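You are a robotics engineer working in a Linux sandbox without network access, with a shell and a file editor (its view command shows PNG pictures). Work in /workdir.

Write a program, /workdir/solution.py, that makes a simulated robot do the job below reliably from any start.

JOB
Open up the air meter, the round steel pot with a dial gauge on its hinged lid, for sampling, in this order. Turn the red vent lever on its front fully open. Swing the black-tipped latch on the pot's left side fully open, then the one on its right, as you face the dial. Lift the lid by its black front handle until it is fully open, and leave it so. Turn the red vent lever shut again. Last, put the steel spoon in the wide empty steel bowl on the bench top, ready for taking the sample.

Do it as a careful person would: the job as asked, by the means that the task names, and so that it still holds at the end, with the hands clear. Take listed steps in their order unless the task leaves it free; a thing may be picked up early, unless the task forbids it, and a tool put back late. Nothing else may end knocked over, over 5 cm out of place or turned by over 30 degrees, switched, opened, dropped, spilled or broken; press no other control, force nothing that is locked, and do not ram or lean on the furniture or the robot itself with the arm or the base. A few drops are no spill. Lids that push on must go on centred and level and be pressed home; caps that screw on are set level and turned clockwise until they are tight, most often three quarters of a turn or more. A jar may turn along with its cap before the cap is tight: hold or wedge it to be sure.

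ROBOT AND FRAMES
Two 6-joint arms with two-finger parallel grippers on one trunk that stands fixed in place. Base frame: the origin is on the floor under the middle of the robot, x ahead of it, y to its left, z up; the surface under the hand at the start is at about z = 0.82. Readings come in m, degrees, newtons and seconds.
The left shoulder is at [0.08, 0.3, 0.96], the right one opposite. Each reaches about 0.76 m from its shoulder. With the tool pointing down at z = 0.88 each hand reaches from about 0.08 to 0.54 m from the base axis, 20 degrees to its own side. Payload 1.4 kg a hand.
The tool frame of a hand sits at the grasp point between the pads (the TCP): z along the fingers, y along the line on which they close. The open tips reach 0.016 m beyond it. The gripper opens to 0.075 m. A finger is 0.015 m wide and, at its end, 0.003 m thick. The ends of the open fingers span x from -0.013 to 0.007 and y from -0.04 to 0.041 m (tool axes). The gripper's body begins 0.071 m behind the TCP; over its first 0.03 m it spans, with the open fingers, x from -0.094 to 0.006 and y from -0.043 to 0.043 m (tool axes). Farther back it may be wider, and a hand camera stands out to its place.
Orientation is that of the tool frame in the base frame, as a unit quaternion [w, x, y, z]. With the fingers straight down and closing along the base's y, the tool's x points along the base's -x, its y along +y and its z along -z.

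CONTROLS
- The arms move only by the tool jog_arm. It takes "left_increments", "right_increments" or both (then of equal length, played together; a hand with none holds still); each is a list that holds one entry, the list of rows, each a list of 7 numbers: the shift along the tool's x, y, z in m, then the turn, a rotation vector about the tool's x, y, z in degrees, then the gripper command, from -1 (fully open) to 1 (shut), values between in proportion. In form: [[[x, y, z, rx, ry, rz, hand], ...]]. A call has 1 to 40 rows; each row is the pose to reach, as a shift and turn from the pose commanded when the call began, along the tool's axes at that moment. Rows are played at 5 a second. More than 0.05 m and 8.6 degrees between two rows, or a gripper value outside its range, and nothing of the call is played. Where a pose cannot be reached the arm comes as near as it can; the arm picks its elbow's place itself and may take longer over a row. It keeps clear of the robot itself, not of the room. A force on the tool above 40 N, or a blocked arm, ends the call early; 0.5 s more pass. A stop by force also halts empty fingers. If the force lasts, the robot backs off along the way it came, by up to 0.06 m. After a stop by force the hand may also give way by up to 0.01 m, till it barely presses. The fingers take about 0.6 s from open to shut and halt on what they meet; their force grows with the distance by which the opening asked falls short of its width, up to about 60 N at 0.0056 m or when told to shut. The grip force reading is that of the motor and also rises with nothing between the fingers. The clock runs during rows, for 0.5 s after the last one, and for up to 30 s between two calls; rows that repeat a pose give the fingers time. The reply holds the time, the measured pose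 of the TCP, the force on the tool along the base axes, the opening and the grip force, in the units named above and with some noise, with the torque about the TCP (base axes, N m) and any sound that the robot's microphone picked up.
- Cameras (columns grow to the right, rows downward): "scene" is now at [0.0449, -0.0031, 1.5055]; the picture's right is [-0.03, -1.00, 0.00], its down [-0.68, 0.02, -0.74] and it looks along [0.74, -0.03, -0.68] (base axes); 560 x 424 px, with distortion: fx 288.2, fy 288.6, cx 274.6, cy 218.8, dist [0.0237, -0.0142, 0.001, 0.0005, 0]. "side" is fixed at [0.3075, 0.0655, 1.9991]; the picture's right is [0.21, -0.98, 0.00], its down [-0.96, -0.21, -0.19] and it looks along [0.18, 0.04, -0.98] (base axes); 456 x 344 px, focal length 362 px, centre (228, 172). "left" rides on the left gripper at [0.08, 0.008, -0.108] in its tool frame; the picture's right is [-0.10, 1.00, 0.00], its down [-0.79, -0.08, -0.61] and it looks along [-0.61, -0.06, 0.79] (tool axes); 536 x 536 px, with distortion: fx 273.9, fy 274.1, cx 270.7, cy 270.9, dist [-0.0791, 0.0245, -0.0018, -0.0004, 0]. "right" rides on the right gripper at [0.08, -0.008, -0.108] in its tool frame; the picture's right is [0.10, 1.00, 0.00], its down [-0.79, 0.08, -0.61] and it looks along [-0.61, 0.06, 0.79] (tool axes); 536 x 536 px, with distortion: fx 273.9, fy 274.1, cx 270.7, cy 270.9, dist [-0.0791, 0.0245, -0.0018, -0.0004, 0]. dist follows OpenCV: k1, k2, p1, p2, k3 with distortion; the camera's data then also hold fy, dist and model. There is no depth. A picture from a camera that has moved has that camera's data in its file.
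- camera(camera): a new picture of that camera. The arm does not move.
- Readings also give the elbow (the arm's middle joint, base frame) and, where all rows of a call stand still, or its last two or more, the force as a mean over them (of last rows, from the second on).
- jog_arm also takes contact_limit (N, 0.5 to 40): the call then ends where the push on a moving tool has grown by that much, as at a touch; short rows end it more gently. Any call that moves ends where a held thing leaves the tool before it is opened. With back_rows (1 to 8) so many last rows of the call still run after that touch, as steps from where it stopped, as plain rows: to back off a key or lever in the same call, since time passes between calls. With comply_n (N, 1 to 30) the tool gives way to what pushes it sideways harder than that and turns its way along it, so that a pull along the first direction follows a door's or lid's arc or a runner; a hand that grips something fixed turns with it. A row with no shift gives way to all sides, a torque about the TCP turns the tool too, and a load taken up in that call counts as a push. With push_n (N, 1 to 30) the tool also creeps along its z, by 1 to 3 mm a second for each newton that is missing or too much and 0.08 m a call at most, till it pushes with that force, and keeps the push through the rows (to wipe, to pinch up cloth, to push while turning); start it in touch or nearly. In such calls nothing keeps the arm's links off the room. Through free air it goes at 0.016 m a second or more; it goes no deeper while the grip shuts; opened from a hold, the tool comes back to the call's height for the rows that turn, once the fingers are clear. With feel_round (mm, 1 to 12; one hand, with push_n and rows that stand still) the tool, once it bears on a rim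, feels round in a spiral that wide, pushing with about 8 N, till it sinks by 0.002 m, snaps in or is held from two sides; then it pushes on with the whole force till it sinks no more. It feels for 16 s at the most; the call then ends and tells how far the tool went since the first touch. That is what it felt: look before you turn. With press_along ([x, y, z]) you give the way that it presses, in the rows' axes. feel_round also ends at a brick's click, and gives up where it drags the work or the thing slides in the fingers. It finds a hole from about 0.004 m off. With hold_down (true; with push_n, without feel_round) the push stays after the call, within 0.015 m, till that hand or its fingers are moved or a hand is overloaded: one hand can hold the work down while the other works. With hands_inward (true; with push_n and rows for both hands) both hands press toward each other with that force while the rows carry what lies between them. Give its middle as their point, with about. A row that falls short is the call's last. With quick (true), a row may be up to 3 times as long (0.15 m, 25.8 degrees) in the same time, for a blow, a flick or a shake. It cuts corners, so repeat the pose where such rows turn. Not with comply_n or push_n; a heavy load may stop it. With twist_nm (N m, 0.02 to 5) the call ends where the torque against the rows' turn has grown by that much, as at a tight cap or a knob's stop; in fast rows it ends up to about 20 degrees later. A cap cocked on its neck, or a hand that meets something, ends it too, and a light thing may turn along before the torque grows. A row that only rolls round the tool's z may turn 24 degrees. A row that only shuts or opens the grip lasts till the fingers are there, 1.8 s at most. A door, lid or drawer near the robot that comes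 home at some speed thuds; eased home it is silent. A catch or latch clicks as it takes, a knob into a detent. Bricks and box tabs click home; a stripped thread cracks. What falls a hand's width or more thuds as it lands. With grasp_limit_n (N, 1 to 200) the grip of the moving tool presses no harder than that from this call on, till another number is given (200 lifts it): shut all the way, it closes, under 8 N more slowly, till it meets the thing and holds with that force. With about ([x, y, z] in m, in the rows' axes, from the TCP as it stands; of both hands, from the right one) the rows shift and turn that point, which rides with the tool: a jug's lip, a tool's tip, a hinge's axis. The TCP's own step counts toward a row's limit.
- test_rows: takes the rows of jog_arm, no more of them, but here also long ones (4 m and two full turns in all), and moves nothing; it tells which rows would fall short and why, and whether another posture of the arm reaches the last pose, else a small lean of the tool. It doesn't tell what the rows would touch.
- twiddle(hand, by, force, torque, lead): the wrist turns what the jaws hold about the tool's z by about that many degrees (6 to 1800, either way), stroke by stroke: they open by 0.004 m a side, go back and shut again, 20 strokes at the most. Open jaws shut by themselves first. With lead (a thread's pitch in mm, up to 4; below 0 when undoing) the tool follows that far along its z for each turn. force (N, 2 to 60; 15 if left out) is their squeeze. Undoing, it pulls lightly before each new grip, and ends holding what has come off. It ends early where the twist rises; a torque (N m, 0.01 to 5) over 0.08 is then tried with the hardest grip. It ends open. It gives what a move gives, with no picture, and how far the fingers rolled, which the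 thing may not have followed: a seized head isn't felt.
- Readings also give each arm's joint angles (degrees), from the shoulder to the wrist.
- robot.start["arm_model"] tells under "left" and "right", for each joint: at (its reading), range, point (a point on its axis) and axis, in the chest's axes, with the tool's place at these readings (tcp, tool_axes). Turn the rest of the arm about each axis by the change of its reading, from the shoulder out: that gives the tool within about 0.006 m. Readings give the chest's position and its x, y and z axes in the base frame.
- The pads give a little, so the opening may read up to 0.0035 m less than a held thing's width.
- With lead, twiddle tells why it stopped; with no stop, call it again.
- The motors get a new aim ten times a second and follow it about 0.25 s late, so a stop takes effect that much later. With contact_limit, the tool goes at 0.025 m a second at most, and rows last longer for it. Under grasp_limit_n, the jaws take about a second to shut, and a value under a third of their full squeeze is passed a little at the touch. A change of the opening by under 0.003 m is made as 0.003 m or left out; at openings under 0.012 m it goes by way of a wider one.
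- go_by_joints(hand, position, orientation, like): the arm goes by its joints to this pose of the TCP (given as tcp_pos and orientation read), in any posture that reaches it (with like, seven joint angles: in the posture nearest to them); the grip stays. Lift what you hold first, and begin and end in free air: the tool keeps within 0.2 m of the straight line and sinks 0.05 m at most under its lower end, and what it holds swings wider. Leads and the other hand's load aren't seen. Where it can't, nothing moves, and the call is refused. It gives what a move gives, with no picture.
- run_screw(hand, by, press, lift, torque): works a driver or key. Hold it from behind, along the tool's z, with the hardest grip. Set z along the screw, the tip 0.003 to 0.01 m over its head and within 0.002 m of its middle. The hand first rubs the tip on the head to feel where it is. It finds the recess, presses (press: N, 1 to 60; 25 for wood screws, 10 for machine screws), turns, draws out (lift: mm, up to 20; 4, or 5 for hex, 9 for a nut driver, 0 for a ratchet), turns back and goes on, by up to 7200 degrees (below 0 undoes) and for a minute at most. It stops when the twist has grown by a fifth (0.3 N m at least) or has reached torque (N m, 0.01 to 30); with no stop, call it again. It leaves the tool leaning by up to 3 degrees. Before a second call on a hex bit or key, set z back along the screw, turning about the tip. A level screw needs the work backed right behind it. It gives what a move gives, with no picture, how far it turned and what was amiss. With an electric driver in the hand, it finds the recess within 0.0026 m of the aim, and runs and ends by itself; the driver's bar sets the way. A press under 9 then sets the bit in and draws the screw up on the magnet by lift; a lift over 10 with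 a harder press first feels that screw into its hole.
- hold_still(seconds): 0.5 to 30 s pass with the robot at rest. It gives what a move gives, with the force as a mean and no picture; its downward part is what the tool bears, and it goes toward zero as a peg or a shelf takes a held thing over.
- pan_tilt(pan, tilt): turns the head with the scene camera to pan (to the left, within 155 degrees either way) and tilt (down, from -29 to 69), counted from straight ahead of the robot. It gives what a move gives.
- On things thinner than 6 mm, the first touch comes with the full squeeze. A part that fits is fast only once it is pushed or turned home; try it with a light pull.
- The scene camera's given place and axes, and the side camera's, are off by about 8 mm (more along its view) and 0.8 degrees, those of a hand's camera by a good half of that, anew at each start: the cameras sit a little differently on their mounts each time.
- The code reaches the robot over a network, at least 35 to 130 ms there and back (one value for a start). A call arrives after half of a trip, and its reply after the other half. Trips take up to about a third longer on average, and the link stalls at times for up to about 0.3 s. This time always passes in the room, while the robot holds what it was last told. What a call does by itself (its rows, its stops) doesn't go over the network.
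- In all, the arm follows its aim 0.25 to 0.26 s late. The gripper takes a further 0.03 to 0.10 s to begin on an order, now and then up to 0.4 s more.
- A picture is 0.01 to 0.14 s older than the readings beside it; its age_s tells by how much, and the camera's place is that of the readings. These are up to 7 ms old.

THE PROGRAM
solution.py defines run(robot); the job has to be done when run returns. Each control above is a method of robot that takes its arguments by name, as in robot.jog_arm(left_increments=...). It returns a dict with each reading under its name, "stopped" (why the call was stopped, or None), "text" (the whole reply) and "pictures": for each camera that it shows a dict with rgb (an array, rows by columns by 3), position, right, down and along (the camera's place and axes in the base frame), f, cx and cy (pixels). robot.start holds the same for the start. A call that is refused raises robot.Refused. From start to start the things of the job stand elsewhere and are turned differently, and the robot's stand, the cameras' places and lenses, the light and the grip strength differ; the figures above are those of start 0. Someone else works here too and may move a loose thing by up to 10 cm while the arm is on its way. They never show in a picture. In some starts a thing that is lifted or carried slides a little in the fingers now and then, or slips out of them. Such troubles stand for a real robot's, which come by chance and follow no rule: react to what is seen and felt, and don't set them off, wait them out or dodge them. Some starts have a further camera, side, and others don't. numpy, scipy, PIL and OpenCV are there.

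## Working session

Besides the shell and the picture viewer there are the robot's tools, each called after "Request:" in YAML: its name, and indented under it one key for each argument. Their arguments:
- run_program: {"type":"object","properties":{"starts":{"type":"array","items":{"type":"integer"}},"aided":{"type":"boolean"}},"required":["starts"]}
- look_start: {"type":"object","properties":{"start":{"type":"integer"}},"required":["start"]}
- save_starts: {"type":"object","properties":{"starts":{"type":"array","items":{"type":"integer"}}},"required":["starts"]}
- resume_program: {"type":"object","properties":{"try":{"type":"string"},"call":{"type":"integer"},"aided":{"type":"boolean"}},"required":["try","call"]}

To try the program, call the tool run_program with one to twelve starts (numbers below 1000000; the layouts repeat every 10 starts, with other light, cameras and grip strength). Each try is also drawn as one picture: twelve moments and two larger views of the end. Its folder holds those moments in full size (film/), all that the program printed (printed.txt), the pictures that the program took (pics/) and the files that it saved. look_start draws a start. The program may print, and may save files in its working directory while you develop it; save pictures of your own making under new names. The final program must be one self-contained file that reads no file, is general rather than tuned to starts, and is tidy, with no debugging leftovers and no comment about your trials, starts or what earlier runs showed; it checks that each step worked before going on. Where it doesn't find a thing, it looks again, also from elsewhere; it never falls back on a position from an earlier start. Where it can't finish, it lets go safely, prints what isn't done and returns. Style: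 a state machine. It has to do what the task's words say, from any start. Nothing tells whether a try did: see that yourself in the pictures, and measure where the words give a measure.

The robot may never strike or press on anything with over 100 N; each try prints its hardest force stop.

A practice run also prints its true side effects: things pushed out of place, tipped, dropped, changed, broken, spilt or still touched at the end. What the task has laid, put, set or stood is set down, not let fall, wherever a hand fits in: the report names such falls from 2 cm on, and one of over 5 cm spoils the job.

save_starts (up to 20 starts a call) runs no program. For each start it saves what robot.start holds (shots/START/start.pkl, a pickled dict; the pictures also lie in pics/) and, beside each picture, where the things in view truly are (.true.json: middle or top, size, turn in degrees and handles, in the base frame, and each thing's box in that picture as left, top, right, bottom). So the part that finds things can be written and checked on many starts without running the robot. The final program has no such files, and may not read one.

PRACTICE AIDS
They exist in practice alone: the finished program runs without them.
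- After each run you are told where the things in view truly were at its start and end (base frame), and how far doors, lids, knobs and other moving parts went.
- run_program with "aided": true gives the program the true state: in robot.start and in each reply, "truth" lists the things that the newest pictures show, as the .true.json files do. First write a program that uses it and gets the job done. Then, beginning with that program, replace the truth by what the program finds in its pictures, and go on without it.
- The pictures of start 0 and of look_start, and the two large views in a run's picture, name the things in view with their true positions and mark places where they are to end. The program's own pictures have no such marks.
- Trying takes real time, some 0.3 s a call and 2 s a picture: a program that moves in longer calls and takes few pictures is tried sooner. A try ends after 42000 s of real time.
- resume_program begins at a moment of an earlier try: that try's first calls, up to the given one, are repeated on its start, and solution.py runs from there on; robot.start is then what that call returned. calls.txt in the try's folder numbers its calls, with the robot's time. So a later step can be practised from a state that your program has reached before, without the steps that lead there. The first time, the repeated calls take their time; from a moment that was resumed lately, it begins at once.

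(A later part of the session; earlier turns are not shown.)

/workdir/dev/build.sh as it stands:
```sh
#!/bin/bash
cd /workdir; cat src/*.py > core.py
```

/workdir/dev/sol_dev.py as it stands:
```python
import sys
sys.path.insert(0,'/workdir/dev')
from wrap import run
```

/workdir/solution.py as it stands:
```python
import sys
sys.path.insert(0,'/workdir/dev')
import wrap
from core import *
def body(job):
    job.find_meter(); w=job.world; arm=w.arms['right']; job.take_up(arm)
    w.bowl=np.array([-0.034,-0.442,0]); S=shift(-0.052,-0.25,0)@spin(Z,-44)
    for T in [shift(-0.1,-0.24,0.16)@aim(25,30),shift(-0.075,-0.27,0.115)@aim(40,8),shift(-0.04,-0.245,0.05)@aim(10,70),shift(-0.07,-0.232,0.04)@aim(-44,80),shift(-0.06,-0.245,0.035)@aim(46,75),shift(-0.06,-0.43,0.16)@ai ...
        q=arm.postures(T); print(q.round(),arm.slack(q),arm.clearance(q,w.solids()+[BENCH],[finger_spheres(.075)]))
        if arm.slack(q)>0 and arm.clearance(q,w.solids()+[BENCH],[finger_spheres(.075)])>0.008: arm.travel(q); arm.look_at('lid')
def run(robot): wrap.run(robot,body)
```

```bash
cd /workdir && cat src/d_kinematics.py src/e_vision.py src/f_loose.py
```

```text
# ---------------------------------------------------------------- arm model
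# A posture holds six angles: base yaw, shoulder, elbow, wrist pitch, wrist yaw and roll.

ARM_BASES = {"left": (0.06, 0.3, 0.96), "right": (0.06, -0.3, 0.96)}
SHOULDER, UPPER_ARM, FOREARM, WRIST = 0.02, 0.264, (0.245, 0.06), 0.074
WRIST_TO_TOOL = shift(0.044, 0, 0.1663)
LOWEST = np.array([-148, -75, 26, -88, -84, -118])
HIGHEST = np.array([148, 118, 175, 88, 84, 118])
STRETCH = np.array([0, 0, 6, 0, 0, 0])  # how much straighter than planned the elbow may get
STIFFNESS = np.array([80, 80, 80, 20, 12, 10])  # N m per radian
WIDEST = 0.075
ROBOT_BODY = [Box((-0.12, -0.42, 0.8), (0.17, 0.42, 0.895))]
ROBOT_BODY += [Cone((0, 0, -0.07), (0, 0, 0.04), 0.06, pose(base)) for base in ARM_BASES.values()]


def link_frames(hand, postures):
    """Poses of the upper arm, the forearm, the wrist and the tool in the robot's base frame."""
    yaw, shoulder, elbow, pitch, wag, roll = np.moveaxis(postures, -1, 0)
    upper = pose(ARM_BASES[hand]) @ spin(Z, yaw) @ shift(SHOULDER) @ spin(Y, shoulder)
    fore = upper @ shift(z=UPPER_ARM) @ spin(Y, elbow - 90)
    wrist = fore @ shift(FOREARM[0], 0, FOREARM[1]) @ spin(Y, pitch)
    return upper, fore, wrist, wrist @ shift(WRIST) @ aim(wag, 0, roll) @ WRIST_TO_TOOL


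def forward(hand, postures):
    return link_frames(hand, postures)[-1]


def inverse(hand, tools):
    """Postures for tool poses in the base frame; one out of reach has a straight elbow."""
    centre = (tools @ inv(WRIST_TO_TOOL))[..., :3, 3] - ARM_BASES[hand]
    yaw = np.degrees(np.arctan2(centre[..., Y], centre[..., X]))
    local = spin(Z, -yaw) @ tools
    wag = np.degrees(np.arcsin(np.clip(local[..., Y, Z], -1, 1)))
    dip = np.arctan2(-local[..., Z, Z], local[..., X, Z])
    rolled = np.swapaxes(spin(Y, np.degrees(dip)) @ aim(wag, 0), -1, -2) @ local
    roll = np.degrees(np.arctan2(rolled[..., Y, X], rolled[..., X, X]))
    out = norm(centre[..., :2], axis=-1) - SHOULDER - WRIST * np.cos(dip)
    up = centre[..., Z] + WRIST * np.sin(dip)
    fore = norm(FOREARM)
    bend = np.arccos(np.clip((out ** 2 + up ** 2 - UPPER_ARM ** 2 - fore ** 2) / (2 * UPPER_ARM * fore), -1, 1))
    shoulder = np.arctan2(out, up) - np.arctan2(fore * np.sin(bend), UPPER_ARM + fore * np.cos(bend))
    elbow = bend + np.arctan2(FOREARM[1], FOREARM[0])
    pitches = np.degrees([shoulder, elbow, dip - shoulder - elbow + np.pi / 2])
    return np.stack([yaw, *pitches, wag, roll], -1)


def slack(postures):
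    """The least angle that is left to any joint's end."""
    return np.minimum(postures - LOWEST, HIGHEST - postures).min(-1)


def windup(hand, postures, forces):
    """How far the soft joints must be sent beyond these postures for the tool to exert these forces."""
    places = forward(hand, postures[:, None] + np.degrees(1e-4) * np.eye(7, 6))[..., :3, 3]
    levers = (places[:, :6] - places[:, 6:]) / 1e-4
    return np.degrees((levers * forces[:, None]).sum(-1) / STIFFNESS)


# Spheres (x, y, z, radius) that cover each link, in the frames of link_frames, and one finger (x, z, radius).
LINK_SPHERES = [
    [(0, 0, 0.2, 0.04), (0, 0, UPPER_ARM, 0.055)],
    [(0.05, 0, 0.05, 0.05)] + [(x, 0, 0.06, 0.036) for x in (0.1, 0.145, 0.19)],
    [(0, 0, 0, 0.046), (0.04, 0, 0.03, 0.04), (WRIST, 0, 0, 0.04), (WRIST, 0, 0.035, 0.038)],
    [(x, y, -0.082, 0.017) for x in (-0.008, -0.044, -0.08) for y in (-0.033, 0, 0.033)]
    + [(-0.044, 0, -0.12, 0.035), (0.082, 0, -0.118, 0.024)] + [(x, 0, -0.122, 0.01) for x in (0.005, 0.025, 0.045)],
]
FINGER = ([(0.003, 0.013, 0.003), (-0.008, 0.011, 0.003), (0.003, 0, 0.003), (-0.016, 0, 0.003)]
          + [(x, -0.013, 0.004) for x in (0.002, -0.012, -0.026)]
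          + [(x, -0.032, 0.008) for x in (-0.002, -0.016, -0.03, -0.044)]
          + [(x, -0.056, 0.013) for x in (-0.006, -0.033, -0.06, -0.086)])


def finger_spheres(gap):
    return np.array([(x, side * (gap / 2 + r - 0.001), z, r) for x, z, r in FINGER for side in (-1, 1)])


def arm_spheres(hand, postures, on_tool):
    """Centres and radii, in the base frame, of the arm's spheres and of further ones on its tool."""
    links = [np.array(link) for link in LINK_SPHERES[:-1]] + [np.vstack([LINK_SPHERES[-1], *on_tool])]
    centres = [apply(frame, link[:, :3]) for frame, link in zip(link_frames(hand, postures), links)]
    return np.concatenate(centres, -2), np.concatenate([link[:, 3] for link in links])


def room_around(spheres, frames, solids):
    """The least distance to the solids of spheres that ride on each of these frames."""
    return (distance(solids, apply(frames, spheres[:, :3])) - spheres[:, 3]).min(-1)


# ---------------------------------------------------------------- fitting outlines to pictures
# A "sight" is the pose of a model in a camera's frame (x right, y down, z along the view).

Fit = namedtuple("Fit", "sight score information")
MODEL_ERROR = 0.0006


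class View:
    """A picture with its lens, its colour gradients, and a mask of what the robot itself hides."""

    def __init__(self, picture):
        self.rgb = np.asarray(picture["rgb"], np.float32)
        self.size = np.array(self.rgb.shape[1::-1])
        axes = np.c_[picture["right"], picture["down"], picture["along"]]
        self.pose = pose(picture["position"], Rotation.from_matrix(axes).as_matrix())
        self.focal = np.array([picture["f"], picture.get("fy", picture["f"])])
        self.centre = np.array([picture["cx"], picture["cy"]]) - 0.5
        self.distortion = np.array(picture.get("dist", np.zeros(5)), float)
        self.hidden = np.zeros(self.rgb.shape[:2], np.uint8)
        red, green, blue = cv2.split(np.sqrt(cv2.GaussianBlur(self.rgb, (0, 0), 0.8) + 8))
        light = (red + green + blue) / 3
        self.greenness = green - np.maximum(red, blue)
        rising_outward = {ANY: light, DARK: light, BRIGHT: -light, RED: green - red, GREEN: red - green}
        self.gradients = [np.dstack([cv2.Scharr(channel, -1, 1, 0), cv2.Scharr(channel, -1, 0, 1)]) / 32
                          for channel in rising_outward.values()]
        smooth = np.array([cv2.GaussianBlur(gradient, (0, 0), 1.8) for gradient in self.gradients])
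        self.directions = smooth / (norm(smooth, axis=-1, keepdims=True) + np.float32(0.08))

    def project(self, points):
        x, y = np.moveaxis(np.clip(points[..., :2] / np.maximum(points[..., 2:], 1e-3), -4, 4), -1, 0)
        k1, k2, p1, p2, k3 = self.distortion
        r2 = np.minimum(x * x + y * y, 2.5)
        scale = 1 + r2 * (k1 + r2 * (k2 + r2 * k3))
        return np.stack([x * scale + 2 * p1 * x * y + p2 * (r2 + 2 * x * x),
                         y * scale + 2 * p2 * x * y + p1 * (r2 + 2 * y * y)], -1) * self.focal + self.centre

    def rays(self, pixels):
        ideal = (np.reshape(pixels, (-1, 1, 2)) - self.centre) / self.focal
        ideal = cv2.undistortPoints(ideal, np.eye(3), self.distortion)[:, 0]
        return unit(np.c_[ideal, np.ones(len(ideal))])

    def lookup(self, image, pixels):
        column, row = np.moveaxis(np.clip(np.rint(pixels).astype(int), 0, self.size - 1), -1, 0)
        return image[row, column]

    def shows(self, pixels):
        return ((pixels > 3) & (pixels < self.size - 4)).all(-1) & (self.lookup(self.hidden, pixels) == 0)

    def hide_hull(self, points):
        hull = cv2.convexHull(np.rint(self.project(points)).astype(np.int32))
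        cv2.fillConvexPoly(self.hidden, hull, 1)
        cv2.polylines(self.hidden, [hull], True, 1, 7)

    def hide_spheres(self, centres, radii):
        ball = unit([step for step in itertools.product((-1, 0, 1), repeat=3) if any(step)])
        for centre, radius in zip(centres, radii):
            if centre[Z] > radius + 0.02:
                self.hide_hull(centre + radius * ball)

    def hide_solids(self, sight, solids):
        for solid in solids:
            corners = apply(sight, solid.corners())
            if (corners[:, Z] > 0.02).any():
                self.hide_hull(corners[corners[:, Z] > 0.02])

    def trace(self, sight, rows):
        """Pixels and outward normals of an outline's samples."""
        pixels, ahead, outside = (self.project(apply(sight, rows[:, POINT] + 1e-4 * step))
                                  for step in (0, rows[:, TANGENT], rows[:, OUTWARD]))
        normals = unit(ahead - pixels)[..., ::-1] * (1, -1)
        return pixels, normals * np.where(((outside - pixels) * normals).sum(-1, keepdims=True) < 0, -1, 1)

    def agreement(self, sight, rows):
        """How well the picture's edges run along an outline, for one sight or for each of a stack."""
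        pixels, normals = self.trace(sight, rows)
        match = np.zeros(pixels.shape[:-1])
        for shade in np.unique(rows[:, SHADE]).astype(int):
            these = rows[:, SHADE] == shade
            along = (self.lookup(self.directions[shade], pixels[..., these, :]) * normals[..., these, :]).sum(-1)
            match[..., these] = along * (along if shade == ANY else np.abs(along))
        return (match * self.shows(pixels)) @ rows[:, WEIGHT]

    def nearest_edges(self, rows, pixels, normals, reach):
        """For each sample, the offset in pixels along its normal to an edge, and that edge's strength."""
        steps = np.arange(-reach, reach + 0.1, 0.25)
        probes = (pixels[:, None] + steps[:, None] * normals[:, None]).astype(np.float32)
        gradient = np.zeros_like(probes)
        for shade in np.unique(rows[:, SHADE]).astype(int):
            these = rows[:, SHADE] == shade
            gradient[these] = cv2.remap(self.gradients[shade], probes[these], None, cv2.INTER_LINEAR)
        rise = (gradient * normals[:, None]).sum(-1)
        rise = np.where(rows[:, SHADE, None] == ANY, np.abs(rise), np.maximum(rise, 0))
        rise *= (rise / (norm(gradient, axis=-1) + 1e-6)) ** 4
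        inner = rise[:, 1:-1]
        peaks = inner * ((inner >= rise[:, 2:]) & (inner > rise[:, :-2]))
        best = (peaks / (peaks + 0.4) * np.exp(-0.5 * (steps[1:-1] / reach) ** 2)).argmax(1)
        height = peaks[np.arange(len(best)), best]
        window = rise ** 2 * (np.abs(steps - steps[best + 1, None]) < 1.6)
        return window @ steps / (window.sum(1) + 1e-9), height ** 2 / (height ** 2 + 0.15 ** 2)

    def support(self, sight, rows, tolerance=1.0):
        """The share of an outline, as far as it is shown, that has an edge within the tolerance (pixels)."""
        rows = rows[self.shows(self.trace(sight, rows)[0])]
        offsets, strength = self.nearest_edges(rows, *self.trace(sight, rows), 2 + tolerance)
        return rows[:, WEIGHT] @ (strength * np.exp(-0.5 * (offsets / tolerance) ** 2)) / (rows[:, WEIGHT].sum() + 5)


def eye_of(sight):
    return inv(sight)[:3, 3]


def on_plane(view, sight, pixels, height):
    """Where the rays of these pixels meet a level plane of the model; nan where they don't."""
    eye, rays = eye_of(sight), view.rays(pixels) @ sight[:3, :3]
    along = (height - eye[Z]) / rays[:, Z]
    return eye + np.where(along > 0, along, np.nan)[:, None] * rays


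def rough_fit(view, solids, sight, reach):
    """The sight that suits best among those whose picture lies up to reach pixels from the guess."""
    rows = visible_outline(solids, eye_of(sight))
    half = reach // 2
    span = 2 * half + 1
    field = (view.directions * (view.hidden == 0)[..., None])[:, ::2, ::2]
    field = np.pad(np.moveaxis(field, -1, 1), ((0, 0), (0, 0), (span, span), (span, span)))
    best = (0.0, sight, None, None)
    for roll, depth in itertools.product((-6, -3, 0, 3, 6), (-0.02, -0.01, 0, 0.01, 0.02)):
        trial = shift(z=depth) @ spin(Z, roll) @ sight
        pixels, normals = view.trace(trial, rows)
        near = ((pixels > -reach) & (pixels < view.size + reach - 2)).all(1)
        votes = np.zeros((span, span), np.float32)
        corners = np.rint(pixels[near] / 2).astype(int) + half + 1
        for (x, y), normal, row in zip(corners, normals[near].astype(np.float32), rows[near].tolist()):
            patch = field[int(row[SHADE]), :, y:y + span, x:x + span]
            along = patch[0] * normal[0] + patch[1] * normal[1]
            votes += row[WEIGHT] * along * (along if row[SHADE] == ANY else np.abs(along))
        if votes.max() > best[0]:
            offset = 2 * (np.array(np.unravel_index(votes.argmax(), votes.shape))[::-1] - half)
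            best = (votes.max(), trial, pixels[view.shows(pixels + offset)], offset)
    _, trial, pixels, offset = best
    if pixels is None or len(pixels) < 20:
        return sight
    return pose(axes=Rotation.align_vectors(view.rays(pixels + offset), view.rays(pixels))[0].as_matrix()) @ trial


def fine_fit(view, solids, sight, guess, spread, reaches):
    """Draw the outline onto the nearest edges; spread is how far (m, degrees) the guess may be off."""
    prior = np.diag(np.repeat(spread, 3) ** -2.0)
    nudges = np.array([from_twist(twist) for twist in 1e-5 * np.eye(6)])
    for reach in reaches:
        rows = visible_outline(solids, eye_of(sight))
        rows = rows[view.shows(view.trace(sight, rows)[0])]
        if len(rows) < 25:
            return Fit(sight, 0.0, prior)
        pixels, normals = view.trace(sight, rows)
        offsets, strength = view.nearest_edges(rows, pixels, normals, reach)
        slopes = ((view.project(apply(nudges @ sight, rows[:, POINT])) - pixels) * normals).sum(-1) / 1e-5
        blur = np.hypot(1, MODEL_ERROR * view.focal[0] / apply(sight, rows[:, POINT])[:, Z])
        pull, step = prior @ to_twist(sight @ inv(guess)), np.zeros(6)
        for _ in range(6):
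            misses = offsets - step @ slopes
            weights = rows[:, WEIGHT] * strength / (1 + (4 * misses / blur / reach) ** 2) ** 2 / (4 * blur ** 2)
            information = (slopes * weights) @ slopes.T + prior
            step = np.linalg.solve(information, slopes @ (weights * offsets) - pull)
        sight = from_twist(step) @ sight
    return Fit(sight, np.average(strength * np.exp(-0.2 * (misses / blur) ** 2), weights=rows[:, WEIGHT]), information)


def best_fit(fits):
    return max(fits, key=lambda fit: fit.score, default=Fit(None, 0.0, None))


# ---------------------------------------------------------------- seeing the hand and the meter

# The open left gripper as its camera sees it: corners (mm, tool frame) and samples up to the next one.
FINGER_OUTLINE = np.array([
    (-36.3, 62.4, -68.2, 8), (3.4, 61.3, -69.0, 8), (4.4, 60.4, -48.8, 12), (4.7, 44.3, -11.3, 8),
    (4.5, 39.6, 15.7, 2), (4.4, 36.9, 15.4, 8), (-9.4, 36.3, 9.5, 10), (-52.2, 39.6, -33.6, 0),
    (4.8, 25.5, -63.1, 10), (4.7, 2.5, -63.1, 0), (-2.4, 2.4, -69.7, 8), (-2.4, -17.5, -69.7, 0),
    (-66.1, -42.2, -43.4, 14), (-7.6, -37.0, 13.6, 3), (4.4, -37.7, 15.5, 2), (4.4, -40.4, 16.0, 8),
    (4.4, -45.2, -11.1, 12), (4.5, -62.9, -53.0, 4), (4.5, -62.9, -61.2, 8), (-37.3, -62.3, -61.6, 0)])
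GOOD_FIT = 0.5


def fit_fingers(view, hand, guess):
    """How the hand's camera truly sits on its mount, from the open fingers in its picture."""
    corners, counts = FINGER_OUTLINE[:, :3] / 1000, FINGER_OUTLINE[:, 3].astype(int)
    strokes = list(zip(corners, corners[1:], counts))
    if hand == "right":
        strokes = [(end * (1, -1, 1), start * (1, -1, 1), count) for start, end, count in strokes]
    solids = [Drawing(strokes, DARK)]
    across = np.arange(-0.0105, 0.011, 0.0015)
    trials = shift(*grid(across, across, np.arange(-0.03, 0.031, 0.002))) @ guess
    ranked = np.argsort(-view.agreement(trials, visible_outline(solids, eye_of(guess))))
    return best_fit(fine_fit(view, solids, trials[k], guess, (0.01, 0.45), (8, 6, 4, 3, 3)) for k in ranked[:5])


def hide_gripper(view, mount, gap):
    finger = np.array([(0.006, 0, 0.016), (0.006, 0.003, 0.016), (-0.009, 0, 0.015), (0.006, 0.025, -0.05),
                       (0.006, 0.025, -0.07), (-0.095, 0.025, -0.07), (-0.095, 0, -0.05), (0.006, 0, -0.07)])
    for side in (-1, 1):
        view.hide_hull(apply(mount, (finger + (0, gap / 2, 0)) * (1, side, 1)))
    view.hide_hull(apply(mount, np.transpose(grid((-0.095, 0.005), (-0.043, 0.043), (-0.15, -0.063)))))


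def search_meter(view, angles):
    """Find the meter anywhere in a picture of the head camera, beginning with its green button."""
    spots = cv2.GaussianBlur(view.greenness, (0, 0), 1.5) - cv2.GaussianBlur(view.greenness, (0, 0), 6)
    rows, columns = np.nonzero((spots == cv2.dilate(spots, np.ones((15, 15)))) & (spots > 0.15))
    peaks = np.c_[columns, rows][np.argsort(-spots[rows, columns])]
    buttons = on_plane(view, inv(view.pose), peaks, BENCH_HEIGHT + BUTTON[Z]) if len(peaks) else np.zeros((0, 3))
    solids, guesses = meter_solids(angles), []
    for button in buttons[norm(buttons[:, :2], axis=1) < 1.2][:4]:
        bearing = np.degrees(np.arctan2(button[Y], button[X]))
        guesses += list(inv(view.pose) @ pose(button) @ spin(Z, bearing + np.arange(-70, 71, 5)) @ pose(-BUTTON))
    guesses.sort(key=lambda sight: -view.agreement(sight, visible_outline(solids, eye_of(sight))))
    return best_fit(fine_fit(view, solids, sight, sight, (0.03, 2.0), (6, 4, 3, 3)) for sight in guesses[:3])


def read_angle(view, sight, angles, part):
    """The angle at which a picture shows a hinged part, or None if it does not show it well."""
    others = meter_solids({name: angle for name, angle in angles.items() if name != part})
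    eye = eye_of(sight)

    def outline_at(angle):
        rows = visible_outline(body_solids(part, angle) + grip_solids(part, angle), eye, others)
        return rows[view.shows(view.trace(sight, rows)[0])]

    def support(angle):
        return view.support(sight, outline_at(angle))

    def evidence(angle):
        rows = outline_at(angle)
        return view.agreement(sight, rows) - 0.15 * rows[:, WEIGHT].sum()

    likely = sorted(range(-4, HINGES[part].travel + 5, 2), key=evidence)[-3:]
    angle = max(np.unique(np.add.outer(likely, np.arange(-3, 3.1, 0.5))), key=support)
    return float(angle) if support(angle) > 0.33 else None


def refind_meter(view, angles, part, guess, spread):
    """Fit the meter near where it is expected, along with one part's angle. Gives the fit and that angle."""
    def fit_at(angle, start):
        solids = meter_solids({**angles, part: angle})
        return fine_fit(view, solids, start, guess, spread, (10, 8, 6, 5, 4, 4)), angle

    expected = angles[part]
    starts = (guess, rough_fit(view, meter_solids(angles), guess, 64))
    sight = best_fit(fit_at(expected, start)[0] for start in starts).sight
    seen = read_angle(view, sight, angles, part)
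    trials = np.append(expected + np.outer((-1, 1), (0, 1.5, 3, 5, 8, 12)), expected if seen is None else seen)
    return max((fit_at(angle, sight) for angle in np.unique(np.clip(trials, 0, HINGES[part].travel))),
               key=lambda found: found[0].score - 0.005 * min(abs(found[1] - expected), 5))


# ---------------------------------------------------------------- seeing the bowl and the spoon

Finding = namedtuple("Finding", "place score")
FIXED_THINGS = pot_solids() + HAMMER_STAND[:1]
CELL = 0.002
BENCH_CELLS = np.stack(np.meshgrid(np.arange(BENCH_FRONT - 0.04, 0.34, CELL), np.arange(-0.85, 0.4, CELL),
                                   0.0, indexing="ij"), -1)[:, :, 0]


def slide_fit(view, sight, solid, place, turns):
    """Shift and turn a thing on the bench, in ever finer steps, until its outline suits the picture best."""
    rows = visible_outline([solid], eye_of(sight @ place))
    for scale in (1, 0.4):
        steps = scale * np.linspace(-0.008, 0.008, 11)
        x, y, yaw = grid(steps, steps, scale * np.asarray(turns))
        trials = place @ shift(x, y) @ spin(Z, yaw)
        place = trials[view.agreement(sight @ trials, rows).argmax()]
    tolerance = np.hypot(1, 0.002 * view.focal[0] / norm(eye_of(sight @ place)))
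    return Finding(place, view.support(sight @ place, rows, tolerance))


def search_bowl(view, sight):
    """The place on the bench whose outline is most like the bowl's."""
    centres = BENCH_CELLS[::4, ::4].reshape(-1, 3)
    centres = centres[(centres[:, X] > BENCH_FRONT) & (distance(FIXED_THINGS, centres) > BOWL_FOOT - 0.02)]
    centres = centres[apply(sight, centres)[:, Z] > 0.05]
    bowl = bowl_solid((0, 0, 0))
    rim = list(bowl.outline(np.array([0.001, 0, 1])))[-1]
    votes = view.agreement(sight @ shift(*centres.T), rim)
    findings = []
    for _ in range(4):
        best = centres[votes.argmax()]
        if votes.max() > 0.12 * len(rim):
            findings.append(slide_fit(view, sight, bowl, pose(best), [0]))
        votes[norm(centres - best, axis=1) < 0.015] = 0
    return max(findings, key=lambda finding: finding.score, default=Finding(None, 0.0))


def spoon_kernels(yaw):
    """Filters for the handle and for the head, which weigh each against a band of bench around it."""
    steps = np.arange(-60, 61) * CELL
    x, y, _ = apply(spin(Z, -yaw), np.transpose(grid(steps, steps, 0.0))).T.reshape(3, len(steps), -1)
    beside = np.maximum(np.abs(y) - np.interp(x, SPOON[:, X], SPOON[:, Y]), 0)
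    outside = np.hypot(beside, np.maximum(np.abs(x) - SPOON[-1, X], 0))
    for piece in (x < SPOON_NECK, x >= SPOON_NECK):
        within, band = piece & (outside < 0.001), piece & (outside > 0.008) & (outside < 0.02)
        yield within / within.sum() - band / band.sum()


def search_spoon(view, sight, solids):
    """The place, clear of these solids, where something of the spoon's shape stands out from the bench."""
    view.hide_solids(sight, solids)
    cells = apply(sight, BENCH_CELLS + (0, 0, 0.009))
    pixels = view.project(cells).astype(np.float32)
    known = view.shows(pixels) & (cells[..., Z] > 0.03) & (BENCH_CELLS[..., X] > BENCH_FRONT + 0.004)
    known &= norm(cells, axis=-1) < 3.2 * eye_of(sight)[Z]
    if known.sum() < 1000:
        return Finding(None, 0.0)
    top = cv2.remap(view.rgb, pixels, None, cv2.INTER_LINEAR)
    top[~known] = np.median(top[known], axis=0)
    contrast = norm(np.log((top + 10) / (cv2.medianBlur(top.astype(np.uint8), 35) + 10.0)), axis=-1)
    marks = np.where(known, 1 - 1 / (1 + (contrast / (4 * np.median(contrast[known]) + 0.01)) ** 2), 0.25)
    best = Finding(None, 0.0)
    for yaw in range(0, 360, 5):
        handle, head = (cv2.filter2D(marks.astype(np.float32), -1, kernel) for kernel in spoon_kernels(yaw))
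        scores = np.sqrt(np.maximum(handle, 0) * np.maximum(head, 0))
        if scores.max() > best.score:
            best = Finding(pose(BENCH_CELLS.reshape(-1, 3)[scores.argmax()]) @ spin(Z, yaw), scores.max())
    if best.place is None:
        return best
    refined = slide_fit(view, sight, spoon_drawing(), best.place, np.linspace(-5, 5, 9))
    print(f"      spoon {best.score:.2f} {refined.score:.2f}")  # DEBUG
    return Finding(refined.place, best.score)
```

```bash
cd /workdir && cat src/g_control.py src/h_plans.py
```

```text
# ---------------------------------------------------------------- what the robot knows

class Calibration:
    """Kalman filter for the bench's place (x, y, z, yaw) and the error in each joint's reading."""

    JOINTS = {"left": slice(4, 10), "right": slice(10, 16)}
    FIRST_SPREAD = [0.015, 0.015, 0.003, 1.0] + 2 * [0.6, 0.6, 0.6, 2.0, 2.0, 2.0]
    JOINT_DRIFT = np.array([0.25, 0.25, 0.25, 0.7, 0.7, 0.7])

    def __init__(self):
        self.state = np.zeros(16)
        self.covariance = np.diag(self.FIRST_SPREAD) ** 2

    def bench(self, nudge=0.0):
        x, y, z, yaw = (self.state + nudge)[:4]
        return shift(x, y, z) @ spin(Z, yaw)

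    def errors(self, hand, nudge=0.0):
        return (self.state + nudge)[self.JOINTS[hand]]

    def tool(self, hand, reading, nudge=0.0):
        """Where on the bench the tool truly is when it is read at this pose."""
        return inv(self.bench(nudge)) @ forward(hand, inverse(hand, reading) + self.errors(hand, nudge))

    def update(self, hand, reading, mount, fit):
        """Take in a sight of the meter from a hand's camera."""
        joints = self.JOINTS[hand]
        self.covariance[joints, joints] += np.diag(self.JOINT_DRIFT ** 2)
        unsight = self.tool(hand, reading) @ inv(mount)
        slopes = np.array([to_twist(mount @ inv(self.tool(hand, reading, nudge)) @ unsight) / 1e-5
                           for nudge in 1e-5 * np.eye(16)]).T
        gain = self.covariance @ slopes.T @ inv(slopes @ self.covariance @ slopes.T + inv(fit.information))
        self.state += gain @ to_twist(fit.sight @ unsight)
        self.covariance -= gain @ slopes @ self.covariance


class World:
    """The robot with its latest readings, and where the things around it are."""

    def __init__(self, robot):
        self.robot = robot
        self.readings = robot.start
        self.calibration = Calibration()
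        self.angles = {part: 0.0 for part in HINGES}
        self.bowl = None
        self.arms = {hand: Arm(self, hand) for hand in ARM_BASES}

    def surroundings(self):
        return HAMMER_STAND + [LOOSE_THINGS if self.bowl is None else bowl_solid(self.bowl)]

    def solids(self):
        return meter_solids(self.angles) + self.surroundings()

    def scene_view(self):
        view = View(self.robot.camera(camera="scene")["pictures"]["scene"])
        for arm in self.arms.values():
            centres, radii = arm.spheres()
            view.hide_spheres(apply(inv(view.pose), centres), radii + 0.008)
        return view

    def face(self, point):
        """Turn the head toward a point on the bench."""
        x, y, z = apply(self.calibration.bench(), point) - (0, 0, self.robot.start["pictures"]["scene"]["position"][Z])
        self.robot.pan_tilt(pan=float(np.degrees(np.arctan2(y, x))),
                            tilt=float(min(np.degrees(np.arctan2(-z, np.hypot(x, y))), 65)))


# ---------------------------------------------------------------- moving an arm

FOLDED = np.array([0, -35, 125, 50, 0, 0])
TRAVEL_MARGINS = (0.035, 0.02)
JOINT_COST = np.array([1, 1, 0.7, 0.5, 0.4, 0.25])


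def connect(start, goal, is_clear):
    """Corners of a clear path between two postures, from random trees grown at both ends; or None."""
    if is_clear(start, goal):
        return [start, goal]
    random, trees = np.random.default_rng(0), ([[start]], [[goal]])
    for side in 250 * (0, 1):
        lure = (goal, start)[side] if random.random() < 0.5 else np.r_[(start, goal)[side][0], FOLDED[1:]]
        lure = np.clip(lure + random.normal(0, 16, 6) / JOINT_COST, LOWEST + 4, HIGHEST - 4)
        branch = min(trees[side], key=lambda path: norm((path[-1] - lure) * JOINT_COST))
        corner = branch[-1] + (lure - branch[-1]) * random.uniform(0.1, 0.6)
        if is_clear(branch[-1], corner):
            trees[side].append(branch + [corner])
            other = min(trees[1 - side], key=lambda path: norm((path[-1] - corner) * JOINT_COST))
            if is_clear(corner, other[-1]):
                corners = branch + [corner] + other[::-1]
                return tighten(corners[::-1] if side else corners, is_clear)
    return None


def tighten(corners, is_clear):
    """Shorten a path by dropping its corners or drawing them in."""
    for share in (0.5, 0.5, 0.3, 0.3, 0.15):
        for k in range(len(corners) - 2, 0, -1):
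            before, corner, after = corners[k - 1:k + 2]
            drawn_in = corner + share * ((before + after) / 2 - corner)
            if is_clear(before, after):
                del corners[k]
            elif is_clear(before, drawn_in) and is_clear(drawn_in, after):
                corners[k] = drawn_in
    return corners


class Arm:
    """One arm. Its methods take true poses on the bench; only `command` is in the readings' terms."""

    def __init__(self, world, hand):
        self.world, self.robot, self.hand = world, world.robot, hand
        self.command = self.reading()
        self.command_exact = False
        self.trim = np.zeros(3)
        self.opening = WIDEST
        self.load = []
        self.given_mount = inv(View(self.robot.start["pictures"][hand]).pose) @ self.reading()
        self.mount = Fit(self.given_mount, 0.0, None)
        self.calibrated = False

    def read(self, name):
        return self.world.readings[f"{self.hand}_{name}"]

    def reading(self):
        return pose(self.read("tcp_pos"), Rotation.from_quat(np.roll(self.read("orientation"), -1)).as_matrix())

    def tool(self):
        return self.world.calibration.tool(self.hand, self.reading())

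    def target(self):
        """The pose that the tool has last been sent to."""
        return self.world.calibration.tool(self.hand, pose(-self.trim) @ self.command)

    def postures(self, tools):
        return inverse(self.hand, self.world.calibration.bench() @ tools)

    def slack(self, postures):
        return slack(postures - self.world.calibration.errors(self.hand))

    def spheres(self):
        return arm_spheres(self.hand, inverse(self.hand, self.reading()), [finger_spheres(self.read("finger_gap"))])

    def clearance(self, postures, solids, on_tool=()):
        """The least distance of the arm, and of these spheres on its tool, to the solids and the robot."""
        centres, radii = arm_spheres(self.hand, postures, on_tool)
        others, other_radii = next(arm for arm in self.world.arms.values() if arm is not self).spheres()
        room = np.minimum(distance(solids, apply(inv(self.world.calibration.bench()), centres)),
                          distance(ROBOT_BODY, centres))
        for other, radius in zip(others[other_radii > 0.012], other_radii[other_radii > 0.012]):
            room = np.minimum(room, norm(centres - other, axis=-1) - max(radius, 0.06))
        return (room - radii).min(-1)

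    def play(self, commands, **options):
        """Send poses in the readings' terms. False if the robot stopped on the way."""
        grip = float(np.clip(1 - 2 * self.opening / WIDEST, -1, 1))
        rows = [self.command]
        for command in commands:
            rows.extend(line(rows[-1], command, 0.045, 8.0))
        for first in range(1, len(rows), 40):
            batch = np.array(rows[first:first + 40])
            increments = [twist + [grip] for twist in to_twist(inv(self.command) @ batch).tolist()]
            self.world.readings = self.robot.jog_arm(**{f"{self.hand}_increments": [increments]}, **options)
            self.command = batch[-1]
            if self.world.readings["stopped"]:
                self.command, self.command_exact, self.trim = self.reading(), False, np.zeros(3)
                return False
        return True

    def pin_command(self):
        """In free air, make sure that the robot's commanded pose is the one on record here."""
        yaw, shoulder, elbow, pitch, wag, roll = inverse(self.hand, self.command).tolist()
        side = -1 if self.hand == "left" else 1
        try:
            self.world.readings = self.robot.go_by_joints(
                hand=self.hand, position=self.command[:3, 3].tolist(),
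                orientation=np.roll(Rotation.from_matrix(self.command[:3, :3]).as_quat(), 1).tolist(),
                like=[side * yaw, shoulder, 0.0, elbow, pitch, 90 - side * wag, side * roll])
            self.command_exact = not self.world.readings["stopped"]
        except self.robot.Refused:
            self.command_exact = False

    def pass_postures(self, postures, **options):
        postures = postures - self.world.calibration.errors(self.hand)
        return self.play(pose(self.trim) @ forward(self.hand, np.clip(postures, LOWEST - STRETCH, HIGHEST)), **options)

    def follow(self, tools, forces=np.zeros((1, 3)), **options):
        """Pass through these poses while pushing with these forces."""
        postures = self.postures(np.asarray(tools))
        forces = forces @ self.world.calibration.bench()[:3, :3].T
        return self.pass_postures(postures + windup(self.hand, postures, forces), **options)

    def glide(self, goal, step=0.012):
        """A short straight move on which nothing should be met."""
        if not self.follow(line(self.target(), goal, step)):
            raise Setback(f"the {self.hand} hand was stopped: {self.world.readings['stopped']}")

    def settle(self, tolerance=0.0025):
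        """Trim the command until the soft arm has truly come to its target."""
        for _ in range(3):
            miss = self.command[:3, 3] - self.trim - self.reading()[:3, 3]
            if norm(miss) < tolerance or norm(self.trim + miss) > 0.016:
                break
            self.trim = self.trim + miss
            self.play([pose(miss) @ self.command])

    def relax(self):
        """Take the strain off whatever is held, by commanding the pose that the tool has."""
        self.trim = np.zeros(3)
        self.play(line(self.command, self.reading(), 0.008, 3.0))

    def open_to(self, opening):
        if opening != self.opening:
            self.opening = opening
            self.play([self.command] * 2)

    def grasp(self, force):
        """Shut the fingers, and tell the gap at which they halt."""
        self.opening = 0.0
        self.play([self.command] * 3, grasp_limit_n=force)
        return self.read("finger_gap")

    def joint_line(self, start, end):
        """Postures from start (left out) to end, one row's travel apart."""
        tools = forward(self.hand, np.linspace(start, end, 11))
        steps = to_twist(inv(tools[:-1]) @ tools[1:])
        count = max(norm(steps[:, :3], axis=1).max() / 0.003, norm(steps[:, 3:], axis=1).max() / 0.7,
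                    np.abs(end - start).max() / 8)
        return np.linspace(start, end, int(count) + 2)[1:]

    def route(self, goal, margin):
        """Postures that lead to the goal and, but near their ends, keep this far from everything known."""
        solids, on_tool = self.world.solids() + [BENCH], [finger_spheres(self.opening), *self.load]
        ends = np.array([self.postures(self.target()), goal])
        end_places = forward(self.hand, ends)[:, :3, 3]
        end_room = self.clearance(ends, solids, on_tool) - 0.003

        def is_clear(a, b):
            path = self.joint_line(a, b)
            away = norm(forward(self.hand, path)[:, None, :3, 3] - end_places, axis=-1)
            needed = np.minimum((end_room + 0.15 * away).min(1), margin)
            return (self.clearance(path, solids, on_tool) >= needed).all()

        corners = connect(*ends, is_clear)
        return corners and np.vstack([self.joint_line(a, b) for a, b in zip(corners, corners[1:])])

    def sweep(self, postures):
        """Go through free air; after a bump, back off the way the arm came."""
        if not self.command_exact:
            self.pin_command()
        self.trim = np.zeros(3)
        if not self.pass_postures(np.vstack([postures, postures[-1]])):
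            reason = self.world.readings["stopped"]
            reached = norm(postures - self.postures(self.tool()), axis=1).argmin()
            self.pass_postures(postures[max(reached - 3, 0):max(reached, 1)][::-1])
            raise Setback(f"the {self.hand} arm was stopped on its way: {reason}")

    def travel(self, goal):
        """Go to a posture by a clear route."""
        for margin in TRAVEL_MARGINS:
            postures = self.route(goal, margin)
            if postures is not None:
                return self.sweep(postures)
        raise Setback(f"the {self.hand} arm has no clear way")

    def fold_up(self):
        """Draw the hand up and in from where it hangs at first, before anything has been seen."""
        start = inverse(self.hand, self.command)
        self.sweep(self.joint_line(start, np.r_[start[0], FOLDED[1:]]))

    def view(self):
        """A picture of the hand's camera, and the bench's sight in it by the present calibration."""
        view = View(self.robot.camera(camera=self.hand)["pictures"][self.hand])
        if self.mount.score < 0.8 and self.read("finger_gap") > WIDEST - 0.001:
            self.mount = best_fit([self.mount, fit_fingers(view, self.hand, self.given_mount)])
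        hide_gripper(view, self.mount.sight, self.read("finger_gap"))
        return view, self.mount.sight @ inv(self.tool())

    def look_at(self, part):
        """Calibrate the arm on the meter and note this part's angle. False if the meter isn't seen well."""
        view, guess = self.view()
        spread = (0.005, 1.5) if self.calibrated else (0.012, 4.0)
        fit, angle = refind_meter(view, self.world.angles, part, guess, spread)
        if min(fit.score, self.mount.score) < GOOD_FIT:
            return False
        self.world.calibration.update(self.hand, self.reading(), self.mount.sight, fit)
        self.world.angles[part], self.calibrated = float(angle), True
        return True


# ---------------------------------------------------------------- ways to work a hinged part
# Each of these functions gives the tool's poses (a row for each way, a column for each of the
# part's angles) and how awkward each way is.

def lever_ways(part, angles):
    """Hold the lever by its edges, below the lid's handle."""
    yaw, pitch = grid(range(-25, 26, 5), range(-15, 11, 5))
    grips = shift(-0.146, 0, 0.178) @ aim(yaw, pitch)
    return swing(part, angles) @ grips[:, None], (yaw / 30) ** 2 + (pitch / 30) ** 2


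def shut_latch_ways(part, angles):
    """Pinch the black tip from above and below, while no finger fits behind the latch."""
    side = LATCH_SIDES[part]
    pitch, yaw, roll = grid(range(0, 61, 5), range(-5, 46, 5), (-90, 90))
    grips = shift(0, side * 0.1495, 0.228) @ spin(Y, pitch) @ aim(-side * yaw, 0, roll) @ shift(0.005, 0, -0.004)
    return swing(part, angles) @ grips[:, None], np.minimum(pitch / 20, 0.2 + ((pitch - 30) / 35) ** 2)


def loose_latch_ways(part, angles):
    """Hold the latch's end with one finger behind it and one on the black tip."""
    side = LATCH_SIDES[part]
    pitch, yaw = grid(range(0, 61, 5), range(-15, 16, 5))
    grips = shift(0, side * 0.138, 0.233) @ spin(Y, pitch) @ aim(yaw, 0) @ shift(0.004, 0, -0.002)
    return swing(part, angles) @ grips[:, None], (yaw / 15) ** 2 + ((pitch - 25) / 60) ** 2


def lid_ways(part, angles):
    """Hold the handle's round bar from above and below; it rolls between the pads as the lid rises."""
    yaw, shut_pitch, open_pitch, roll = grid(range(-30, 31, 10), (0, 10), range(-30, 11, 5), (-90, 90))
    pitch = shut_pitch[:, None] + np.outer(open_pitch - shut_pitch, angles / HINGES[part].travel)
    bar = swing(part, angles) @ shift(HANDLE_X, 0, HANDLE_Z) @ spin(Y, pitch - angles)
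    return bar @ aim(yaw, 0, roll)[:, None] @ shift(0.006), (yaw / 30) ** 2 + (shut_pitch - open_pitch) / 100


# opening: of the fingers as they come; widths: at which they may halt; stride: degrees in one move.
Handling = namedtuple("Handling", "ways opening widths squeeze stride")
LEVER = Handling(lever_ways, 0.04, (0.008, 0.021), 60, 18)
SHUT_LATCH = Handling(shut_latch_ways, 0.05, (0.015, 0.032), 60, 10)
LOOSE_LATCH = Handling(loose_latch_ways, 0.066, (0.022, 0.054), 30, 12)
LID = Handling(lid_ways, 0.034, (0.006, 0.017), 30, 5)
HARDEST_PULL = 32
STAND_OFF = shift(z=-0.05)


class Way(namedtuple("Way", "arm part handling number")):
    """One way for an arm to hold a hinged part."""

    def tools(self, angles):
        return self.handling.ways(self.part, np.asarray(angles, float))[0][self.number]

    def tool(self, angle):
        return self.tools([angle])[0]

    def lead(self, start, goal):
        """Draw the held part along its arc, pulling harder while it lags. Gives the angle that is felt."""
        travel, stride = HINGES[self.part].travel, self.handling.stride
        sense = 1 if goal > 0 else -1
        overrun = 7 if goal in (0, travel) else 0
        hold = inv(self.tool(start)) @ self.arm.tool()
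        scale = np.arange(-10, travel + 10, 0.25)
        asked, felt, pull = start, start, 0.0
        for _ in range(50):
            ahead = felt + sense * min(stride, max(sense * (goal - felt), 0) + 0.35 * stride)
            harder = pull + 3 * (sense * (asked - felt) / stride - 0.1)
            angles, pulls = np.linspace((asked, pull), (ahead, harder), 4)[1:].T
            tools = self.tools(angles) @ hold
            along = unit((self.tools(angles + 0.1 * sense) @ hold - tools)[:, :3, 3])
            unhindered = self.arm.follow(tools, pulls[:, None] * along)
            before, asked, pull = felt, ahead, harder
            felt = scale[norm((self.tools(scale) @ hold - self.arm.tool())[:, :3, 3], axis=1).argmin()]
            print(f"      asked {asked:.1f} felt {felt:.1f} pull {pull:.1f} off {to_twist(inv(self.tool(felt) @ hold) @ self.arm.tool()) * (1000, 1000, 1000, 1, 1, 1) // 1}")  # DEBUG
            at_stop = overrun and sense * (goal - felt) < 0.3 * stride and sense * (felt - before) < 0.08 * stride
            slipped = self.arm.read("finger_gap") < self.handling.widths[0]
            if at_stop or sense * (felt - goal) > overrun or slipped or pull > HARDEST_PULL or not unhindered:
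                break
        return float(np.clip(felt, 0, travel))


def choose_way(world, part, handling, goal, arms):
    """The way with the most room, in the joints and around the arm, to move a part to the goal angle."""
    angles = np.linspace(world.angles[part], goal, 6)[[0, 0, 1, 2, 3, 4, 5, 5]]
    gaps = [WIDEST, handling.opening] + 5 * [handling.widths[1]] + [WIDEST]
    scenes = [meter_solids({**world.angles, part: angle}, part) + world.surroundings() for angle in angles]
    tools, awkward = handling.ways(part, angles)
    tools[:, [0, -1]] = tools[:, [0, -1]] @ STAND_OFF
    best_merit, best = -np.inf, None
    for arm in arms:
        postures = arm.postures(tools)
        spare = arm.slack(postures).min(1)
        usable = np.flatnonzero(spare > 0)
        if not len(usable):
            continue
        by_fingers = np.min([room_around(finger_spheres(gap), tools[usable, k], scenes[k])
                             for k, gap in enumerate(gaps)], axis=0)
        by_arm = np.min([arm.clearance(postures[usable, k], scene) for k, scene in enumerate(scenes)], axis=0)
        merit = (np.minimum(spare[usable] / 18, 1) + np.minimum(by_fingers / 0.006, 1) + np.minimum(by_arm / 0.025, 1.2)
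                 - awkward[usable] - np.abs(postures[usable, :, 4]).max(1) / 150)
        merit[(by_fingers < 0.001) | (by_arm < 0.006)] = -np.inf
        if merit.max() > best_merit:
            best_merit, best = merit.max(), Way(arm, part, handling, usable[merit.argmax()])
    if best is None:
        raise Setback(f"no arm can work the {part}")
    return best
```

```bash
cd /workdir && cat src/j_job.py; cat dev/show.sh dev/t_loose.py dev/util.py dev/replay.py
```

```text
# ---------------------------------------------------------------- the job

class Job:
    """The state machine. A state is a method that returns the next state, or raises Setback."""

    ATTEMPTS = 4

    def __init__(self, robot):
        self.robot = robot
        self.world = World(robot)
        self.arms = list(self.world.arms.values())
        self.working = None

    def run(self):
        state, setbacks = self.find_meter, Counter()
        while state:
            try:
                state = state()
            except (Setback, self.robot.Refused) as trouble:
                print(f"{state.__name__}: {trouble}")
                setbacks[state.__name__] += 1
                if setbacks[state.__name__] >= self.ATTEMPTS:
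                    return

    # ---- states

    def find_meter(self):
        for arm in self.arms:
            arm.fold_up()
        first_pan, first_tilt = self.robot.start["head pan, tilt"]
        for pan, tilt in ((first_pan, first_tilt), (0, 40), (45, 35), (-45, 35), (85, 40), (-85, 40)):
            self.robot.pan_tilt(pan=pan, tilt=tilt)
            view = self.world.scene_view()
            fit = search_meter(view, self.world.angles)
            if fit.score > GOOD_FIT:
                bench = view.pose @ fit.sight
                self.world.calibration.state[:4] = (*bench[:2, 3], BENCH_HEIGHT, to_twist(bench)[5])
                return self.open_vent
        raise Setback("the air meter is not to be seen")

    def open_vent(self):
        self.work("vent lever", LEVER, 90)
        return self.open_left_latch

    def open_left_latch(self):
        self.open_latch("left latch")
        return self.open_right_latch

    def open_right_latch(self):
        self.open_latch("right latch")
        return self.open_lid

    def open_lid(self):
        self.work("lid", LID, 80)
        return self.shut_vent

    def shut_vent(self):
        self.work("vent lever", LEVER, 0)
        return self.find_spoon

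    def find_spoon(self):
        self.park(self.working)
        self.world.face((0, -0.2, 0.1))
        self.world.scene_view()

    # ---- steps

    def park(self, arm):
        x, y, _ = self.world.calibration.bench()[:3, 3]
        aside = 25 if arm.hand == "left" else -35
        arm.travel(np.r_[np.degrees(np.arctan2(y, x)) + aside, FOLDED[1:]])

    def take_up(self, arm):
        """Let this arm do the next work: park the other, and calibrate this one from a safe distance."""
        if self.working not in (None, arm):
            self.park(self.working)
        self.working = arm
        x, y, _ = self.world.calibration.bench()[:3, 3] - ARM_BASES[arm.hand]
        for turn, pitch in ((0, 35), (10, 45), (-10, 28)):
            if not arm.calibrated:
                arm.travel(np.array([np.degrees(np.arctan2(y, x)) + turn, -32, 122, pitch, 0, 0]))
                arm.open_to(WIDEST)
                arm.look_at("lid")
        if not arm.calibrated:
            raise Setback(f"the {arm.hand} hand's camera does not show the meter")

    def open_latch(self, part):
        if self.world.angles[part] < 20:
            self.work(part, SHUT_LATCH, 28, accepted=(20, 60))
        self.work(part, LOOSE_LATCH, 60)

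    def work(self, part, handling, goal, accepted=None):
        """Move a hinged part to the goal angle, and see that it is there."""
        world = self.world
        least, most = accepted or (goal - 2.5, goal + 2.5)
        arm = choose_way(world, part, handling, goal, self.arms).arm
        self.take_up(arm)
        way = choose_way(world, part, handling, goal, [arm])
        arm.travel(arm.postures(way.tool(world.angles[part]) @ STAND_OFF))
        arm.open_to(WIDEST)
        arm.look_at(part)
        start = world.angles[part]
        arm.open_to(handling.opening)
        arm.glide(way.tool(start) @ shift(z=-0.035))
        arm.settle(0.004)
        arm.glide(way.tool(start), 0.007)
        arm.settle()
        if handling.widths[0] < arm.grasp(handling.squeeze) < handling.widths[1]:
            world.angles[part] = way.lead(start, goal)
            arm.relax()
        arm.open_to(handling.opening)
        arm.glide(arm.target() @ STAND_OFF)
        arm.open_to(WIDEST)
        arm.look_at(part)
        if not least <= world.angles[part] <= most:
            raise Setback(f"the {part} stands at {world.angles[part]:.0f} degrees, not at {goal}")


def run(robot):
    Job(robot).run()
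#!/bin/bash
# joins the lead lines; usage: show.sh run from to
awk '/^      asked/{printf " |%s", substr($0,7); next}{printf "\n%s", $0}' /workdir/runs/$1*/trace.txt | sed -e 's/ t[0-9.]* / /; s/\. / /g; s/  */ /g; s/\.\]/]/g' | awk -v a=${2:-0} -v b=${3:-9999} '/^#/{n=substr($1,2)+0} n>=a&&n<=b'
from util import *
import core, copy
msg=[]; core.print=lambda *a:msg.append(a[0][12:])
D=pickle.load(open('../tmp/S.pkl','rb'))+[(v,g,T,np.array([-.034,-.442,0])) for v,g,T in pickle.load(open('../tmp/V.pkl','rb')).values()]
for i,(v,S,sp,bw) in enumerate(D):
    t=time.time(); b=search_bowl(v,S); t1=time.time(); sol=meter_solids(SHUT)+HAMMER_STAND[:1]+[bowl_solid(bw)]
    f=search_spoon(v,S,sol); t2=time.time()
    g=search_spoon(v,S,[Box((-.1,-.025,0),(.1,.025,.02),sp)]); b2=search_bowl(v,S)
    print(i,'bowl %.2f'%b.score,b.place is not None and ((b.place[:2,3]-bw[:2])*1000).round(),'false %.2f'%b2.score,'| spoon',f.place is not None and (to_twist(inv(sp)@f.place)[[0,1,5]]*(1000,1000,1)).round(),msg,'%.1f %.1fs'%(t1-t,t2-t1)); msg.clear()
import sys; sys.path.insert(0,'/workdir'); sys.path.insert(0,'/workdir/dev')
from core import *
import pickle, json, glob, time
from mont import mont
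np.set_printoptions(precision=3,suppress=True,linewidth=200)
def truth_of(s):
    T={}
    for f in glob.glob(f'/workdir/shots/{s%10}/pics/*.true.json'):
        for t in json.load(open(f))['things']: T[t['name'].replace('air content meter ','')]=t
    p=T['petcock']; c=(np.array(T['left clamp']['pivot'])+T['right clamp']['pivot'])/2
    T['bench']=shift(c[0],c[1],.82)@spin(Z,np.degrees(np.arctan2(p['axis'][1],p['axis'][0])))
    return T
def draw(v,S,T,sc=1,col=(0,255,0),im=None):
    if im is None:
        im=v.rgb[:,:,::-1].astype(np.uint8).copy(); im[cv2.morphologyEx(v.hidden,cv2.MORPH_GRADIENT,np.ones((2,2)))>0]=(255,0,255)
        im=cv2.resize(im,None,fx=sc,fy=sc,interpolation=cv2.INTER_CUBIC)
    if S:
        p=v.trace(T,visible_outline(S,eye_of(T)))[0]; dots(im,p[v.shows(p)],sc,col)
    return im
def dots(im,p,sc=1,col=(0,255,0)):
    for a in p: cv2.circle(im,tuple(np.rint(((a+.5)*sc-.5)*8).astype(int)),7,col,-1,cv2.LINE_AA,3)
def read_pose(d,h):
    w,x,y,z=d[h+'_orientation']; return pose(d[h+'_tcp_pos'],Rotation.from_quat([x,y,z,w]).as_matrix())
SHUT={p:0 for p in HINGES}
from util import *
import core
def hand_views(run_):
    """yields (call number, world, arm, truth dict) with the logged picture ready for arm.view()"""
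    start,log=pickle.load(open(glob.glob(f'/workdir/runs/{run_}*/log.pkl')[0],'rb'))
    class R: pass
    r=R(); r.start=start; w=World(r); T={}; first=True
    for n,(name,kw,d) in enumerate(log,1):
        if isinstance(d,str): continue
        for t in d.get('truth') or []: T[t['name'].replace('air content meter ','')]=t
        if name!='camera': w.readings=d; continue
        r.camera=lambda **k:d
        if T: w.angles=dict(zip(HINGES,[T[k]['now'] for k in('petcock','left clamp','right clamp','lid')]))
        if kw['camera']=='scene' and first:
            first=False; v=w.scene_view(); b=v.pose@search_meter(v,w.angles).sight; w.calibration.state[:4]=(*b[:2,3],.82,to_twist(b)[5])
        yield n,w,w.arms.get(kw['camera']),T
if __name__=='__main__':
    ims=[]; keep=[int(a) for a in sys.argv[2:]]
    for n,w,arm,T in hand_views(sys.argv[1]):
        if arm is None: continue
        t0=arm.tool(); v,g=arm.view(); sp=(0.005, 1.5) if arm.calibrated else (0.012, 4.0)
        part=min(HINGES,key=lambda p:distance(grip_solids(p,w.angles[p]),(t0@shift(z=.05))[None,:3,3])[0]); tr=w.angles[part]; o=''
        for b in (0,-3.5,3.5,-12,12):
            e=np.clip(tr+b,0,HINGES[part].travel)
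            if b and e==tr: continue
            f,a=refind_meter(v,{**w.angles,part:e},part,g,sp)
            if b==0: f0=f
            o+=' | %+.0f: %.2f %+.1f d%.1f'%(b,f.score,a-tr,norm((inv(f.sight)@arm.mount.sight-(inv(f0.sight)@arm.mount.sight if b else t0))[:3,3])*1000)
        w.calibration.update(arm.hand,arm.reading(),arm.mount.sight,f0); arm.calibrated=True
        print(n,arm.hand[0],part[:5],tr,o)
```

```bash
cd /workdir && dev/build.sh && cp solution.py dev/explore3.py && cp dev/sol_dev.py solution.py && python -c "import core"
```

```text
(no output)
```

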